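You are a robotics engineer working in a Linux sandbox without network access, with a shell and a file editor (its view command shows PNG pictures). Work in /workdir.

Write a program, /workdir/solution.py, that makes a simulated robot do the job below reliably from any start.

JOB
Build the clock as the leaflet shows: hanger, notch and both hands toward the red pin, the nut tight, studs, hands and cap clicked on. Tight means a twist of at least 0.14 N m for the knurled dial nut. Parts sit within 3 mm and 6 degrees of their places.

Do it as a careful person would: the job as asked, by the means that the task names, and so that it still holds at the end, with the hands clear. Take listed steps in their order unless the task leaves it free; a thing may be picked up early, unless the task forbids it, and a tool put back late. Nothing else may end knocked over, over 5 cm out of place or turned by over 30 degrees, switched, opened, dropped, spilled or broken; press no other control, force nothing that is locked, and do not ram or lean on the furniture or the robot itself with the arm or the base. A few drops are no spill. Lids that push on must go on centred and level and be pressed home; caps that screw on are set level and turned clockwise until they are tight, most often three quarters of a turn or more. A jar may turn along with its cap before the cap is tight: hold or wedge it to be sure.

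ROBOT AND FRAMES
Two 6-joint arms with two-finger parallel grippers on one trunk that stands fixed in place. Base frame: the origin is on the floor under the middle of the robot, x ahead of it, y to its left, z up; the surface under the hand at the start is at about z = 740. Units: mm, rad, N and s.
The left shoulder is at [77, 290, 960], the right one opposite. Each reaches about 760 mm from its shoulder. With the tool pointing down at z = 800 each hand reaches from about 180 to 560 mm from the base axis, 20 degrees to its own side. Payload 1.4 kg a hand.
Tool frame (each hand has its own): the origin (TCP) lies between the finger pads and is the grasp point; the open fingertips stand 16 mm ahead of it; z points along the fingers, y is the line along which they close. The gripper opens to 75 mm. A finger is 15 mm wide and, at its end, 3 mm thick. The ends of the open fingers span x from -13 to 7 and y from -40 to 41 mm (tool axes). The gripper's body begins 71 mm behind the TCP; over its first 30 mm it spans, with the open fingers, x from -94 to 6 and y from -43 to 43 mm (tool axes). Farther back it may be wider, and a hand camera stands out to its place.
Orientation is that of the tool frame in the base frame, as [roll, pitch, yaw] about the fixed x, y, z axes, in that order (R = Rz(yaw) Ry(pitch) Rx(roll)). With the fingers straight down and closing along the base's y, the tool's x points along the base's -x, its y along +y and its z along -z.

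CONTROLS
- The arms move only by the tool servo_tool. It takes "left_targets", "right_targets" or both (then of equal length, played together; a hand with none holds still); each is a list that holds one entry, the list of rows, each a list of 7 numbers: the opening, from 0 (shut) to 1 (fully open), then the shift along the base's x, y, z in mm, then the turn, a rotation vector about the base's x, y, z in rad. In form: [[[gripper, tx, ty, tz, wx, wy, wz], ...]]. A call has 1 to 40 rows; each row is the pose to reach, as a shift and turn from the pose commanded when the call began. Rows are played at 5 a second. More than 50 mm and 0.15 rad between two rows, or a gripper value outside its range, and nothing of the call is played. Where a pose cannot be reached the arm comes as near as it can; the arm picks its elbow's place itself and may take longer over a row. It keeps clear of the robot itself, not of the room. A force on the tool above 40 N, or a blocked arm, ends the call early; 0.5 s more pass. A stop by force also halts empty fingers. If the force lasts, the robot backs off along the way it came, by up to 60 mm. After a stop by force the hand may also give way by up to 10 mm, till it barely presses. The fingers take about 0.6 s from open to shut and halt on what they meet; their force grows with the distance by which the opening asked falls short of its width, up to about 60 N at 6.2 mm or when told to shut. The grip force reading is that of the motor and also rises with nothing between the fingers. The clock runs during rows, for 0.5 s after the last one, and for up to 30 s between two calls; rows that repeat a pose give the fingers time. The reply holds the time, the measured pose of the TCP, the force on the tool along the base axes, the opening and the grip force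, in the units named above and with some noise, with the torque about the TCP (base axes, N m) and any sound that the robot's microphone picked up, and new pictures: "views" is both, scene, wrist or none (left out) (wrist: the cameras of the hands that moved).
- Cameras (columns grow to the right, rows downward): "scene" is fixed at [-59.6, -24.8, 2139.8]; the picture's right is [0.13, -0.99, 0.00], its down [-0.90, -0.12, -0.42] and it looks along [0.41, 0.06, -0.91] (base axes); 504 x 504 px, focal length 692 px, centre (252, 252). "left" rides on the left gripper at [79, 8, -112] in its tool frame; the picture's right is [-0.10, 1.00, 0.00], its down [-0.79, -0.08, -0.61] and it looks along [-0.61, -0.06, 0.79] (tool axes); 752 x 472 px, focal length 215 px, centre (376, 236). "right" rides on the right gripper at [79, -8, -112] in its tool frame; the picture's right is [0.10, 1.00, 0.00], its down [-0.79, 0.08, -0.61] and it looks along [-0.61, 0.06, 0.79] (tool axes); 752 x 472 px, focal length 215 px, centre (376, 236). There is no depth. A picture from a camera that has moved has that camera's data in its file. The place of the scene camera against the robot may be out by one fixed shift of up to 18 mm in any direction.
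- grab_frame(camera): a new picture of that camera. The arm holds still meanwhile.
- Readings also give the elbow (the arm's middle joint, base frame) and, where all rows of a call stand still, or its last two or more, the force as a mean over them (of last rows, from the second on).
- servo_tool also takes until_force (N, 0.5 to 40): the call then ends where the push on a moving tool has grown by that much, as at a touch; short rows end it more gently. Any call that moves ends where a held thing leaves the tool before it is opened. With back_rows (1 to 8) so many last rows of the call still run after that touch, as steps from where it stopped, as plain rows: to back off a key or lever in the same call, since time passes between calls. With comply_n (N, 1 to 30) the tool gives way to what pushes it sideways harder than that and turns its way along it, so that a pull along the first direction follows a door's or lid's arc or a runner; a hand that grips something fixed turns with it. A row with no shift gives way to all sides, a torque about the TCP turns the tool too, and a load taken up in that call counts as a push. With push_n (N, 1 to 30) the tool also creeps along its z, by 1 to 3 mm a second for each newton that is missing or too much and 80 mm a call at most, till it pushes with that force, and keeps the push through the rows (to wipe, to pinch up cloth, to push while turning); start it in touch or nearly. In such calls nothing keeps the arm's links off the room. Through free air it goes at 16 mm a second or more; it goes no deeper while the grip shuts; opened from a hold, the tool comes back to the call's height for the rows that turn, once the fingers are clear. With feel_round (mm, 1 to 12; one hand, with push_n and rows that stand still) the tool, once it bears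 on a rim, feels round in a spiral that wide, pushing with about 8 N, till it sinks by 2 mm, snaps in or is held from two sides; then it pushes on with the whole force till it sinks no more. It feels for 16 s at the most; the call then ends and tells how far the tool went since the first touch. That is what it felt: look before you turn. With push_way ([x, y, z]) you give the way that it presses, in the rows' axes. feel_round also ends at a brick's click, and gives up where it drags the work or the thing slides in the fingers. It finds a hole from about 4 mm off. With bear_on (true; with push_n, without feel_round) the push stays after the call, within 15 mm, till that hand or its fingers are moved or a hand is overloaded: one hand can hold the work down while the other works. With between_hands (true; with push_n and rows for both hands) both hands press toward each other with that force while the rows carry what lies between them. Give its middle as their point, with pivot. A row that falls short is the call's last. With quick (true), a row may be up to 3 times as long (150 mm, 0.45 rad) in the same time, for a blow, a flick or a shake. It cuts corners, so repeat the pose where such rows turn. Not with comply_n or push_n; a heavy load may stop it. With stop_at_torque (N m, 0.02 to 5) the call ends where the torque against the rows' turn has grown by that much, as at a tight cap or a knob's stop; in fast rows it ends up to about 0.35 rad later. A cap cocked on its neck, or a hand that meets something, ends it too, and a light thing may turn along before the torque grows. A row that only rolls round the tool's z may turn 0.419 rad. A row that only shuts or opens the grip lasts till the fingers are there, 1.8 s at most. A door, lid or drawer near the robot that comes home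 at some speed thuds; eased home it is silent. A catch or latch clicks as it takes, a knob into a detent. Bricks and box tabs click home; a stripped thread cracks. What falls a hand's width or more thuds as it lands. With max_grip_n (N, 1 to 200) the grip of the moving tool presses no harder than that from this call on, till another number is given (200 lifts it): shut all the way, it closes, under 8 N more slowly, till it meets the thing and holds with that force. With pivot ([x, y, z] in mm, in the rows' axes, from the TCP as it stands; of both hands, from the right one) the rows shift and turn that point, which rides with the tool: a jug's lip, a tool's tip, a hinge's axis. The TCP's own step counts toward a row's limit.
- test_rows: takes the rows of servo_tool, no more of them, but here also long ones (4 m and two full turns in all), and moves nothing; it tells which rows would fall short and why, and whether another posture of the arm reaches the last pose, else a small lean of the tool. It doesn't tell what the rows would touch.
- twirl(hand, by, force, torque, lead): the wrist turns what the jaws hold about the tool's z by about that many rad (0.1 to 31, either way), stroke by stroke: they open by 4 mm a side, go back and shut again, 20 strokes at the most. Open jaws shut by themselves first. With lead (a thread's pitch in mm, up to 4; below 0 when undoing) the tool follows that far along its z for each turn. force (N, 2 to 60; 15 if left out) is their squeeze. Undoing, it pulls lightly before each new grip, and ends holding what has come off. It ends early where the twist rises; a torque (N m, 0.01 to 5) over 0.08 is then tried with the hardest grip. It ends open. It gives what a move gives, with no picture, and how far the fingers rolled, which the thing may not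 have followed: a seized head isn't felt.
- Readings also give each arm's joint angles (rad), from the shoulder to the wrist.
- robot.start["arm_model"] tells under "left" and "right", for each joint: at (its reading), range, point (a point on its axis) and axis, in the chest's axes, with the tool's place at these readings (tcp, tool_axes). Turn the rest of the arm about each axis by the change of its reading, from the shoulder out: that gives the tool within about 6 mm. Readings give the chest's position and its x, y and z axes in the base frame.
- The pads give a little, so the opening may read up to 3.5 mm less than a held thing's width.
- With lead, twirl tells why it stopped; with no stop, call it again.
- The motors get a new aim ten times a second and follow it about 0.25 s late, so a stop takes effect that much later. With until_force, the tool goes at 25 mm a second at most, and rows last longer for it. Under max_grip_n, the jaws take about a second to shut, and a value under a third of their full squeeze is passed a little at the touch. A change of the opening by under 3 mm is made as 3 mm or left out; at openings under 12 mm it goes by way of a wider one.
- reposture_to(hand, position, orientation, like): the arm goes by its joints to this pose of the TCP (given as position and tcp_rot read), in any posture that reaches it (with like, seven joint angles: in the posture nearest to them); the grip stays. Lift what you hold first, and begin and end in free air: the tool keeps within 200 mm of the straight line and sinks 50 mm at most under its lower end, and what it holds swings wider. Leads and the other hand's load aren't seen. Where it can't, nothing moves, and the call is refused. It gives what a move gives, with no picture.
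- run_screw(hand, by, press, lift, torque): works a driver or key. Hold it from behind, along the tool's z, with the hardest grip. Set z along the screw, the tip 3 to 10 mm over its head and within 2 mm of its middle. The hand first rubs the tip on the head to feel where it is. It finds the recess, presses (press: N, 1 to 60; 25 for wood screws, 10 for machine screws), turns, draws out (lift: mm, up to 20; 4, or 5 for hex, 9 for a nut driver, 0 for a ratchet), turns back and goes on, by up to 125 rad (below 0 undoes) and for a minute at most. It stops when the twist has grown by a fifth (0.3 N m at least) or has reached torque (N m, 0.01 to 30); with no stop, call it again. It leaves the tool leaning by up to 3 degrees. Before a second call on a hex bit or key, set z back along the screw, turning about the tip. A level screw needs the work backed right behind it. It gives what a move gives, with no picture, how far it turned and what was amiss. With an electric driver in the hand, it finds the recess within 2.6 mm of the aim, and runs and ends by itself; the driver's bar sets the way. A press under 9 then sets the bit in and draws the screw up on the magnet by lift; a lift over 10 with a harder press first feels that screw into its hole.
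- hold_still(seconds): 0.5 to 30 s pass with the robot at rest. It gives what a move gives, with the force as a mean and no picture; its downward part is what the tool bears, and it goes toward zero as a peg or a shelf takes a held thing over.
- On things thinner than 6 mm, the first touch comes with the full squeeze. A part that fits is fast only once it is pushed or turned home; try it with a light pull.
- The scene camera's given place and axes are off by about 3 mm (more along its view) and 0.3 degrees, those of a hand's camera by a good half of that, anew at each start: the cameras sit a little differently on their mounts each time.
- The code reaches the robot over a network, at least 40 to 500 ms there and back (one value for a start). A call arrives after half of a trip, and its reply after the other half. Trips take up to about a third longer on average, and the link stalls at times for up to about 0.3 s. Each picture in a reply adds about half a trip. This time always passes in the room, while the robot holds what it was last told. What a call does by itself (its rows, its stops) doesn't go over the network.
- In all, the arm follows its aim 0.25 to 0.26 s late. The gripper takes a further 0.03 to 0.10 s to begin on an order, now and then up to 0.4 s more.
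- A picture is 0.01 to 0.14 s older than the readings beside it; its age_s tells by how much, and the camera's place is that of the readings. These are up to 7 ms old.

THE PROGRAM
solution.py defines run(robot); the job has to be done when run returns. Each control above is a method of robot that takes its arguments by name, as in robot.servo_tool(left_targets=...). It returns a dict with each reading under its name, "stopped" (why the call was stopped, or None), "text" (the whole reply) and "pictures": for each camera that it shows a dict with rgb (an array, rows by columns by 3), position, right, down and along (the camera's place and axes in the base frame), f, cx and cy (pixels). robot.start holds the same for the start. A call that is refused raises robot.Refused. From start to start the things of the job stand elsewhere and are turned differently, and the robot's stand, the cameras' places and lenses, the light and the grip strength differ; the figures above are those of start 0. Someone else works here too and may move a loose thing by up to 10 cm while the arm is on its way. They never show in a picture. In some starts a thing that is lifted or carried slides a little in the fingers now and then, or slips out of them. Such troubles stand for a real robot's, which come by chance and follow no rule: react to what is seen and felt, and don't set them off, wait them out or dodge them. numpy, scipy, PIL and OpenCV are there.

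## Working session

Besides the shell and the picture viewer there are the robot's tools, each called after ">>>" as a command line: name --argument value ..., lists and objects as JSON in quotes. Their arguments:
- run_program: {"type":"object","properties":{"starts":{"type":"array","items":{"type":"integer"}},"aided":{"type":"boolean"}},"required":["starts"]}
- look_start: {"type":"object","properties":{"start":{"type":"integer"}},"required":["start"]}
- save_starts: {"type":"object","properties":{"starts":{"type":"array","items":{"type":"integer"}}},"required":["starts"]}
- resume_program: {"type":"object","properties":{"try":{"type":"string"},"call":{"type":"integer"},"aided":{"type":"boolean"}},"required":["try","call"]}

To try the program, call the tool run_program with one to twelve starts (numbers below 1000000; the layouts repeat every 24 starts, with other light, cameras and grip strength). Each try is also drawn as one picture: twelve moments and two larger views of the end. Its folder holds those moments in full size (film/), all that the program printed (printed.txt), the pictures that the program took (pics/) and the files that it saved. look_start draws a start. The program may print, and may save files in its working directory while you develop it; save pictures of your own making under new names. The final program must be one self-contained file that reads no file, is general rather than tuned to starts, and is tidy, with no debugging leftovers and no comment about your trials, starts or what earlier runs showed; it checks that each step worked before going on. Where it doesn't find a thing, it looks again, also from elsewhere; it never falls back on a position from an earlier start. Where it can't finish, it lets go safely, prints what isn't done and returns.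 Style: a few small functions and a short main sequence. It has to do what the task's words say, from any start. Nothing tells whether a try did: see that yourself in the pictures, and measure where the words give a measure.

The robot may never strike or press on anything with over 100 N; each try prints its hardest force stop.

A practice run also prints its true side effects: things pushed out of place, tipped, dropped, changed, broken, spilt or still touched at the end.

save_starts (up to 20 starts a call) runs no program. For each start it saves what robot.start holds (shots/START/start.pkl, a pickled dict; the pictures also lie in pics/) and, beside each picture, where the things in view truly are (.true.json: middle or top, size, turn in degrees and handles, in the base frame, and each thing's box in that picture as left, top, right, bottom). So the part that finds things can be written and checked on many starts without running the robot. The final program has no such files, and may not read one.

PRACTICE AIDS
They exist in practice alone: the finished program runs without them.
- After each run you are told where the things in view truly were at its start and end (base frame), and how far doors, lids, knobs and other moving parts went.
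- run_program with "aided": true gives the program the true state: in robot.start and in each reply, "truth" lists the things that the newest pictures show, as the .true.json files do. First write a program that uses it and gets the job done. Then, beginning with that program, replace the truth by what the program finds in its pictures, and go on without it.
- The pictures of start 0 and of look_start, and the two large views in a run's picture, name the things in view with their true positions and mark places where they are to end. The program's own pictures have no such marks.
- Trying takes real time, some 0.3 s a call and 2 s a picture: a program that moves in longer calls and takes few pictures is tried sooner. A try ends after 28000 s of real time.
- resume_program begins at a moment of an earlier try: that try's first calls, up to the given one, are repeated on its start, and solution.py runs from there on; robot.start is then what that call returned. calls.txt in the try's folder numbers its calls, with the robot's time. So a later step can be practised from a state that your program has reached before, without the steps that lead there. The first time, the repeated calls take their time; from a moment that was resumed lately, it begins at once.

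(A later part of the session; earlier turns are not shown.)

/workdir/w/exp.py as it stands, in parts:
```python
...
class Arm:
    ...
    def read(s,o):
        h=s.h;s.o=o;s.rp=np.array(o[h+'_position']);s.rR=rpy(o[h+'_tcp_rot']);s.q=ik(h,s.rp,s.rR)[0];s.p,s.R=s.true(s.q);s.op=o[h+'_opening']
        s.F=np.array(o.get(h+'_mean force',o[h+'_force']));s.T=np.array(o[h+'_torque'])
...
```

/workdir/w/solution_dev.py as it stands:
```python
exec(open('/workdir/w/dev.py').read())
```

>>> run_program --starts '[49]'

```text
start 49: the program ran to its end; ended at 1340 s after 436 calls; force stops 0; side effects: none; picture: runs/102_start49/film.png
truly, at the start (base frame, mm): clock movement middle [448.0, 269.0, 769.0], turned -179.0 degrees; poured dial middle [625.0, 335.0, 795.0], turned -125.0 degrees; rubber washer middle [405.0, -10.0, 741.0], turned -151.0 degrees; brass washer middle [417.0, -90.0, 741.0], turned 150.0 degrees; knurled dial nut middle [607.0, -251.0, 744.0], turned 29.0 degrees; hour stud middle [415.0, 165.0, 747.0], turned -145.0 degrees; hour stud middle [477.0, -3.0, 747.0], turned -29.0 degrees; hour stud middle [536.0, -261.0, 747.0], turned -98.0 degrees; hour stud middle [396.0, -280.0, 747.0], turned 159.0 degrees; short hour hand middle [454.0, 391.0, 744.0], turned -115.0 degrees; long minute hand middle [681.0, 236.0, 744.0], turned -49.0 degrees; centre cap middle [397.0, -214.0, 745.0], turned -32.0 degrees
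truly, at the end (base frame, mm): poured dial middle [570.0, 99.0, 792.0], turned -90.0 degrees; brass washer middle [570.0, 99.0, 796.0], turned 140.0 degrees; knurled dial nut middle [569.0, 100.0, 801.0], turned -37.0 degrees; hour stud middle [570.0, 165.0, 797.0], turned -154.0 degrees; hour stud middle [636.0, 99.0, 797.0], turned -4.0 degrees; hour stud middle [504.0, 99.0, 797.0], turned -79.0 degrees; hour stud middle [570.0, 33.0, 797.0], turned -170.0 degrees; short hour hand middle [589.0, 100.0, 812.0], turned -89.0 degrees; long minute hand middle [602.0, 101.0, 820.0], turned -88.0 degrees; centre cap middle [569.0, 100.0, 830.0], turned -32.0 degrees
The clock is built.
```

>>> run_program --starts '[29]'

```text
start 29: the program ran to its end; ended at 1304 s after 461 calls; force stops 0; side effects: none; picture: runs/103_start29/film.png
truly, at the start (base frame, mm): clock movement middle [322.0, 118.0, 769.0], turned -63.0 degrees; poured dial middle [575.0, 385.0, 795.0], turned -125.0 degrees; rubber washer middle [375.0, 16.0, 741.0], turned 154.0 degrees; brass washer middle [432.0, 50.0, 741.0], turned 167.0 degrees; knurled dial nut middle [553.0, -228.0, 744.0], turned 55.0 degrees; hour stud middle [543.0, -36.0, 747.0], turned -160.0 degrees; hour stud middle [459.0, -198.0, 747.0], turned -167.0 degrees; hour stud middle [544.0, 18.0, 747.0], turned 69.0 degrees; hour stud middle [672.0, 169.0, 747.0], turned 4.0 degrees; short hour hand middle [431.0, 227.0, 744.0], turned 173.0 degrees; long minute hand middle [467.0, 441.0, 744.0], turned -132.0 degrees; centre cap middle [494.0, -6.0, 745.0], turned -36.0 degrees
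truly, at the end (base frame, mm): poured dial middle [520.0, 150.0, 792.0], turned -90.0 degrees; brass washer middle [520.0, 150.0, 796.0], turned 115.0 degrees; knurled dial nut middle [520.0, 150.0, 801.0], turned 45.0 degrees; hour stud middle [454.0, 150.0, 797.0], turned -130.0 degrees; hour stud middle [520.0, 84.0, 797.0], turned -137.0 degrees; hour stud middle [586.0, 150.0, 797.0], turned 89.0 degrees; hour stud middle [521.0, 216.0, 797.0], turned 23.0 degrees; short hour hand middle [540.0, 149.0, 812.0], turned -92.0 degrees; long minute hand middle [553.0, 149.0, 820.0], turned -91.0 degrees; centre cap middle [520.0, 150.0, 830.0], turned -16.0 degrees
the stud doesn't click
The clock is built.
```

>>> run_program --starts '[31]'

```text
start 31: the program ran to its end; ended at 1377 s after 462 calls; force stops 0; side effects: none; picture: runs/104_start31/film.png
truly, at the start (base frame, mm): clock movement middle [406.0, 136.0, 769.0], turned -59.0 degrees; poured dial middle [625.0, 385.0, 795.0], turned -125.0 degrees; rubber washer middle [485.0, 44.0, 741.0], turned 152.0 degrees; brass washer middle [435.0, 33.0, 741.0], turned -174.0 degrees; knurled dial nut middle [457.0, -185.0, 744.0], turned 122.0 degrees; hour stud middle [535.0, 329.0, 747.0], turned 70.0 degrees; hour stud middle [531.0, 54.0, 747.0], turned 118.0 degrees; hour stud middle [599.0, -244.0, 747.0], turned 29.0 degrees; hour stud middle [638.0, -205.0, 747.0], turned 172.0 degrees; short hour hand middle [444.0, 472.0, 744.0], turned 148.0 degrees; long minute hand middle [385.0, 319.0, 744.0], turned -170.0 degrees; centre cap middle [720.0, 158.0, 745.0], turned -119.0 degrees
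truly, at the end (base frame, mm): poured dial middle [569.0, 150.0, 792.0], turned -90.0 degrees; brass washer middle [569.0, 150.0, 796.0], turned 153.0 degrees; knurled dial nut middle [570.0, 150.0, 801.0], turned 117.0 degrees; hour stud middle [569.0, 216.0, 797.0], turned 51.0 degrees; hour stud middle [636.0, 150.0, 797.0], turned 149.0 degrees; hour stud middle [570.0, 84.0, 797.0], turned 59.0 degrees; hour stud middle [504.0, 149.0, 797.0], turned -127.0 degrees; short hour hand middle [589.0, 149.0, 812.0], turned -93.0 degrees; long minute hand middle [602.0, 148.0, 820.0], turned -95.0 degrees; centre cap middle [570.0, 150.0, 830.0], turned -98.0 degrees
The clock is built.
```

```bash
cd /workdir; cp solution.py w/final_tested.py; cmp solution.py runs/104_start31/solution.py && cmp solution.py runs/095_start30/solution.py && echo same; echo "until=99;tries=4" > w/cfg.py; cp w/solution_dev.py solution.py; for d in runs/*_start45 runs/*_start46 runs/*_start69 runs/*_start21 runs/*_start22; do [ -f $d/log.txt ] && echo $d $(grep -c "=====" $d/log.txt) $(grep END $d/log.txt); done
```

```text
same
runs/070_start46 11 ## END at step 10 of 15 calls 539 time 1534.20 real 1204
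runs/071_start46 0 ## END at step 3 of 15 calls 324 time 680.20 real 246
runs/060_start69 10 ## END at step 9 of 15 calls 435 time 1375.00 real 1105
runs/061_start69 6 ## END at step 14 of 15 calls 581 time 1768.70 real 454
runs/062_start69 0 ## END at step 0 of 15 calls 16 time 52.50 real 25
runs/063_start69 0 ## END at step 0 of 15 calls 24 time 48.30 real 34
```

>>> run_program --starts '[70]' --aided true

```text
start 70: the program ran to its end; ended at 1285 s after 458 calls; force stops 0; side effects: none; picture: runs/105_start70/film.png
truly, at the start (base frame, mm): clock movement middle [303.0, 119.0, 769.0], turned 70.0 degrees; poured dial middle [575.0, 85.0, 795.0], turned -125.0 degrees; rubber washer middle [455.0, -250.0, 741.0], turned -146.0 degrees; brass washer middle [471.0, -363.0, 741.0], turned 177.0 degrees; knurled dial nut middle [389.0, -119.0, 744.0], turned 21.0 degrees; hour stud middle [438.0, -36.0, 747.0], turned 149.0 degrees; hour stud middle [649.0, -286.0, 747.0], turned -114.0 degrees; hour stud middle [283.0, -362.0, 747.0], turned -93.0 degrees; hour stud middle [643.0, -248.0, 747.0], turned 76.0 degrees; short hour hand middle [567.0, 170.0, 744.0], turned -94.0 degrees; long minute hand middle [424.0, 65.0, 744.0], turned -68.0 degrees; centre cap middle [344.0, -545.0, 745.0], turned -58.0 degrees
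truly, at the end (base frame, mm): clock movement middle [531.0, -151.0, 799.0], turned -91.0 degrees; poured dial middle [520.0, -151.0, 792.0], turned -90.0 degrees; brass washer middle [520.0, -150.0, 796.0], turned -178.0 degrees; knurled dial nut middle [520.0, -150.0, 801.0], turned -23.0 degrees; hour stud middle [520.0, -85.0, 797.0], turned 148.0 degrees; hour stud middle [454.0, -151.0, 797.0], turned -85.0 degrees; hour stud middle [520.0, -217.0, 797.0], turned -34.0 degrees; hour stud middle [586.0, -151.0, 797.0], turned 107.0 degrees; short hour hand middle [539.0, -151.0, 812.0], turned -92.0 degrees; long minute hand middle [552.0, -152.0, 820.0], turned -92.0 degrees; centre cap middle [520.0, -150.0, 830.0], turned 52.0 degrees
the right arm stopped: stopped in row 1 (right hand): the held thing left the tool; the commanded pose is now the measured one
END at step 15 of 15 calls 458 time 1284.5 real 1630
```

```bash
cd /workdir; grep -n -B8 -A10 "held thing left" runs/105_start70/log.txt | cut -c1-190 | head -40; grep -A3 "line_up" runs/105_start70/log.txt | grep "hold change" | tail -3 | cut -c1-220
```

```text
48-138     sink r [ 1.6 -1.7 10.5] F [-1.7, 0.4, 2.8]
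49-142     sink r [-0.1  1.7  0.6] F [-1.2, -0.4, -0.6]
50-##    dial on 0.72 [-1.6  1.6  1.3] [0.1 0.  0.6]
51-===== 5 the brass washer call 145 time 388.60 real 439
52-146 pick right brass washer [ 463.  -362.5  740. ] lean 0 [ 460.1 -362.5  757.6] h0 t25 r0
53-149   still True [ 464.  -362.8  740.2] yaw 0.00 TRUE [471.0, -363.0, 741.0] yaw 177.0 tilt 0
54-152     sink r [-0.5 -0.1  4.5] F [-0.9, -1.0, 4.3]
55-153     press r 5 [ 462.9 -363.1  740.5] F [1.7, -0.3, 4.4] 
56:   !! 154 stopped in row 1 (right hand): the held thing left the tool; the commanded pose is now the measured one None 
57:## the right arm stopped: stopped in row 1 (right hand): the held thing left the tool; the commanded pose is now the measured one
58-157 pick right brass washer [ 463.  -362.5  740. ] lean 0 [ 462.7 -362.5  757.7] h0 t10 r0
59-159   still False None yaw None TRUE [480.0, -364.0, 741.0] yaw 175.0 tilt 0
60-159 search brass washer [ 463.  -362.5  740. ]
61-162   found [ 470.4 -363.1  740. ] lean 0 TRUE [480.0, -364.0, 741.0] yaw 175.0 tilt 0
62-162 pick right brass washer [ 470.4 -363.1  740. ] lean 0 [ 467.6 -362.6  757.6] h-10 t25 r0
63-164   still False None yaw None TRUE [500.0, -292.0, 741.0] yaw 175.0 tilt 0
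64-164 search brass washer [ 470.4 -363.1  740. ]
65-167   found [ 491.2 -290.9  740. ] lean 0 TRUE [500.0, -292.0, 741.0] yaw 175.0 tilt 0
66-167 pick right brass washer [ 491.2 -290.9  740. ] lean 0 [ 488.3 -290.9  757.6] h0 t25 r0
67-169   still True [ 493.4 -290.8  740.4] yaw 0.00 TRUE [500.0, -292.0, 741.0] yaw 175.0 tilt 0
416   hold change [-0. -0.  0.] -0.0 deg seat change [-0.2  0.2  0.3] held [ 510.5 -149.8  842.2] TRUE [539.0, -152.0, 847.0] yaw -92.0 tilt 0
434   hold change [0.5 0.3 0.4] -0.5 deg seat change [ 0.1 -0.6  0.2] held [ 511.2 -148.7  842.5] TRUE [553.0, -151.0, 847.0] yaw -93.0 tilt 0
451   hold change [ 0.  0. -0.] -0.0 deg seat change [ 0.4 -0.6  0.3] held [ 510.9 -148.5  841.9] TRUE [519.0, -151.0, 848.0] yaw 52.0 tilt 0
```

>>> run_program --starts '[93]' --aided true

```text
start 93: the program ran to its end; ended at 1440 s after 513 calls; force stops 0; side effects: none; picture: runs/106_start93/film.png
truly, at the start (base frame, mm): clock movement middle [379.0, 105.0, 769.0], turned 4.0 degrees; poured dial middle [575.0, 185.0, 795.0], turned -125.0 degrees; rubber washer middle [513.0, -240.0, 741.0], turned 175.0 degrees; brass washer middle [398.0, -190.0, 741.0], turned -176.0 degrees; knurled dial nut middle [456.0, -379.0, 744.0], turned 86.0 degrees; hour stud middle [339.0, -247.0, 747.0], turned -154.0 degrees; hour stud middle [558.0, -183.0, 747.0], turned 2.0 degrees; hour stud middle [520.0, -163.0, 747.0], turned 4.0 degrees; hour stud middle [682.0, -386.0, 747.0], turned 121.0 degrees; short hour hand middle [539.0, 305.0, 744.0], turned -97.0 degrees; long minute hand middle [481.0, 100.0, 744.0], turned -103.0 degrees; centre cap middle [659.0, -31.0, 745.0], turned 54.0 degrees
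truly, at the end (base frame, mm): clock movement middle [530.0, -50.0, 799.0], turned -90.0 degrees; poured dial middle [519.0, -50.0, 792.0], turned -90.0 degrees; brass washer middle [519.0, -50.0, 796.0], turned -162.0 degrees; knurled dial nut middle [519.0, -50.0, 801.0], turned 118.0 degrees; hour stud middle [453.0, -51.0, 797.0], turned -124.0 degrees; hour stud middle [585.0, -50.0, 797.0], turned -39.0 degrees; hour stud middle [519.0, 16.0, 797.0], turned -24.0 degrees; hour stud middle [520.0, -116.0, 797.0], turned 172.0 degrees; short hour hand middle [539.0, -49.0, 812.0], turned -89.0 degrees; long minute hand middle [552.0, -49.0, 820.0], turned -89.0 degrees; centre cap middle [519.0, -50.0, 830.0], turned 74.0 degrees
the right arm stopped: stopped in row 8 (right hand): the held thing left the tool; the commanded pose is now the measured one
END at step 15 of 15 calls 513 time 1439.6 real 1803
```

```bash
cd /workdir; cp w/final_tested.py solution.py; for d in runs/09[5-9]_* runs/10[0-4]_*; do cmp -s solution.py $d/solution.py && echo -n "same " || echo -n "DIFF:$d "; done; echo; python3 -c "import ast;ast.parse(open('solution.py').read());print('parses')"; grep -nE "open\(|pickle|truth|/workdir|imwrite|^ *print" solution.py; for r in 105_start70 106_start93; do grep "stroke\|twist" runs/$r/log.txt | awk '{printf "%s ", $3}'; echo; done; grep -B3 "!!.*held thing" runs/106_start93/log.txt | cut -c1-150; python3 -c "
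import cv2,numpy as np,glob
ims=[]
for d in sorted(glob.glob('runs/09[5-9]_*')+glob.glob('runs/10[0-4]_*')):
    i=cv2.imread(sorted(glob.glob(d+'/film/11_*'))[0])[:,120:520].copy();cv2.putText(i,d.split('_')[1],(5,20),0,.7,(0,255,255),2);ims.append(cv2.resize(i,(340,340)))
cv2.imwrite('w/a.png',np.vstack([np.hstack(ims[:5]),np.hstack(ims[5:])]))"
```

```text
same same same same same same same same same same 
parses
1481:def bring_into_open(bench, part):
1498:        attempt(bench, lambda bench: bring_into_open(bench, part))
1720:            print(trouble)
1731:    print("Not done: " + ", ".join(name for name, _ in to_do) if to_do else "The clock is built.")
0.05 0.01 0.04 0.04 0.02 0.06 0.02 0.07 0.05 0.02 0.05 0.00 -0.01 0.05 -0.04 0.14 0.20 0.36 0.23 0.44 
0.04 0.01 0.01 0.02 0.03 0.05 0.08 -0.01 0.03 0.02 0.02 0.05 0.07 0.01 -0.02 0.12 0.23 0.28 0.36 
126     gap 0 20.20 [ 497.2 -240.2  757.9] h10 t30 r-0
126   picked, opening 20.20 tool off [ 0.7 -0.6  0.6]
126 line_up right [502.7 -51.3 807.6] h30 t30 r-0 spare 89
   !! 127 stopped in row 8 (right hand): the held thing left the tool; the commanded pose is now the measured one None 
```

View /workdir/w/a.png

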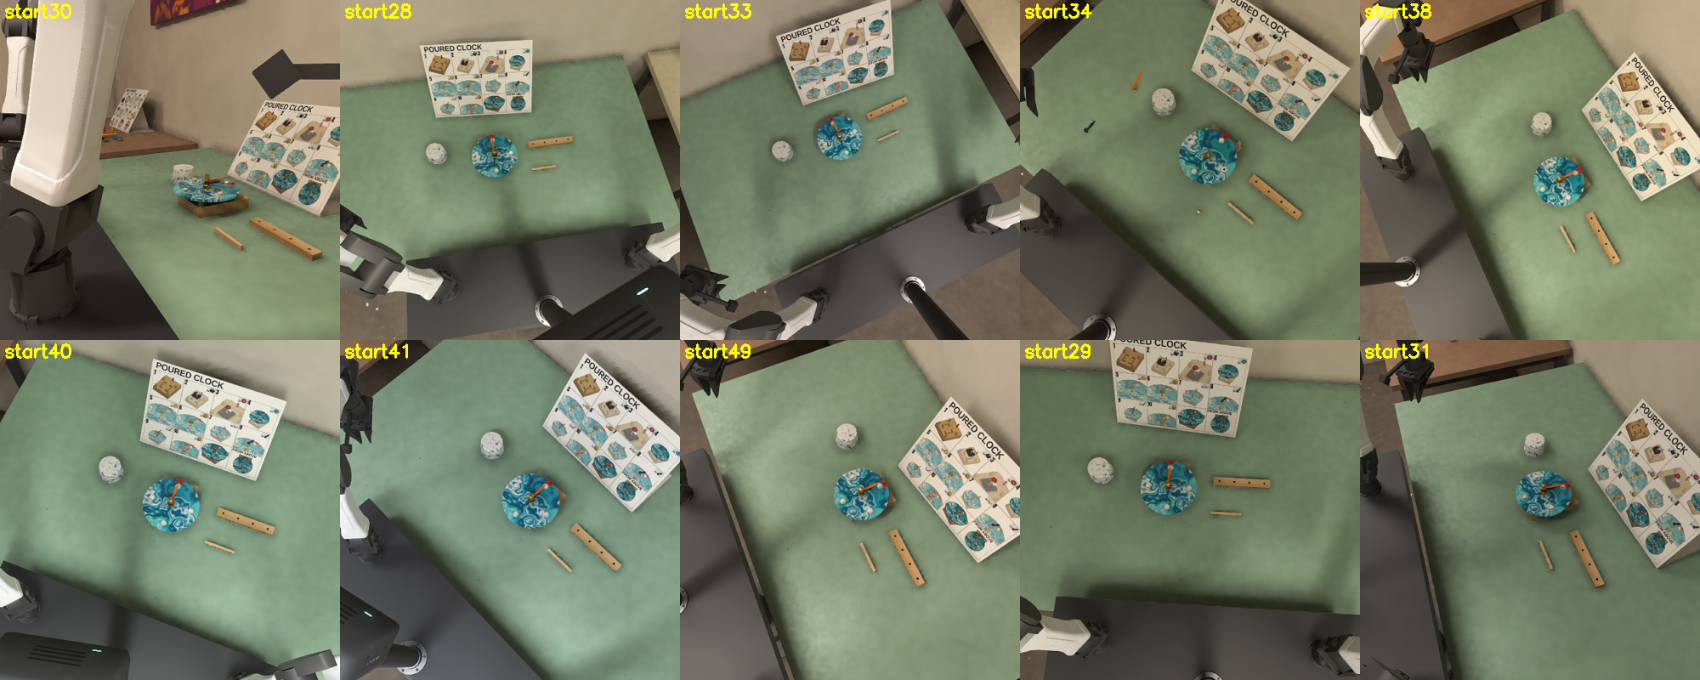

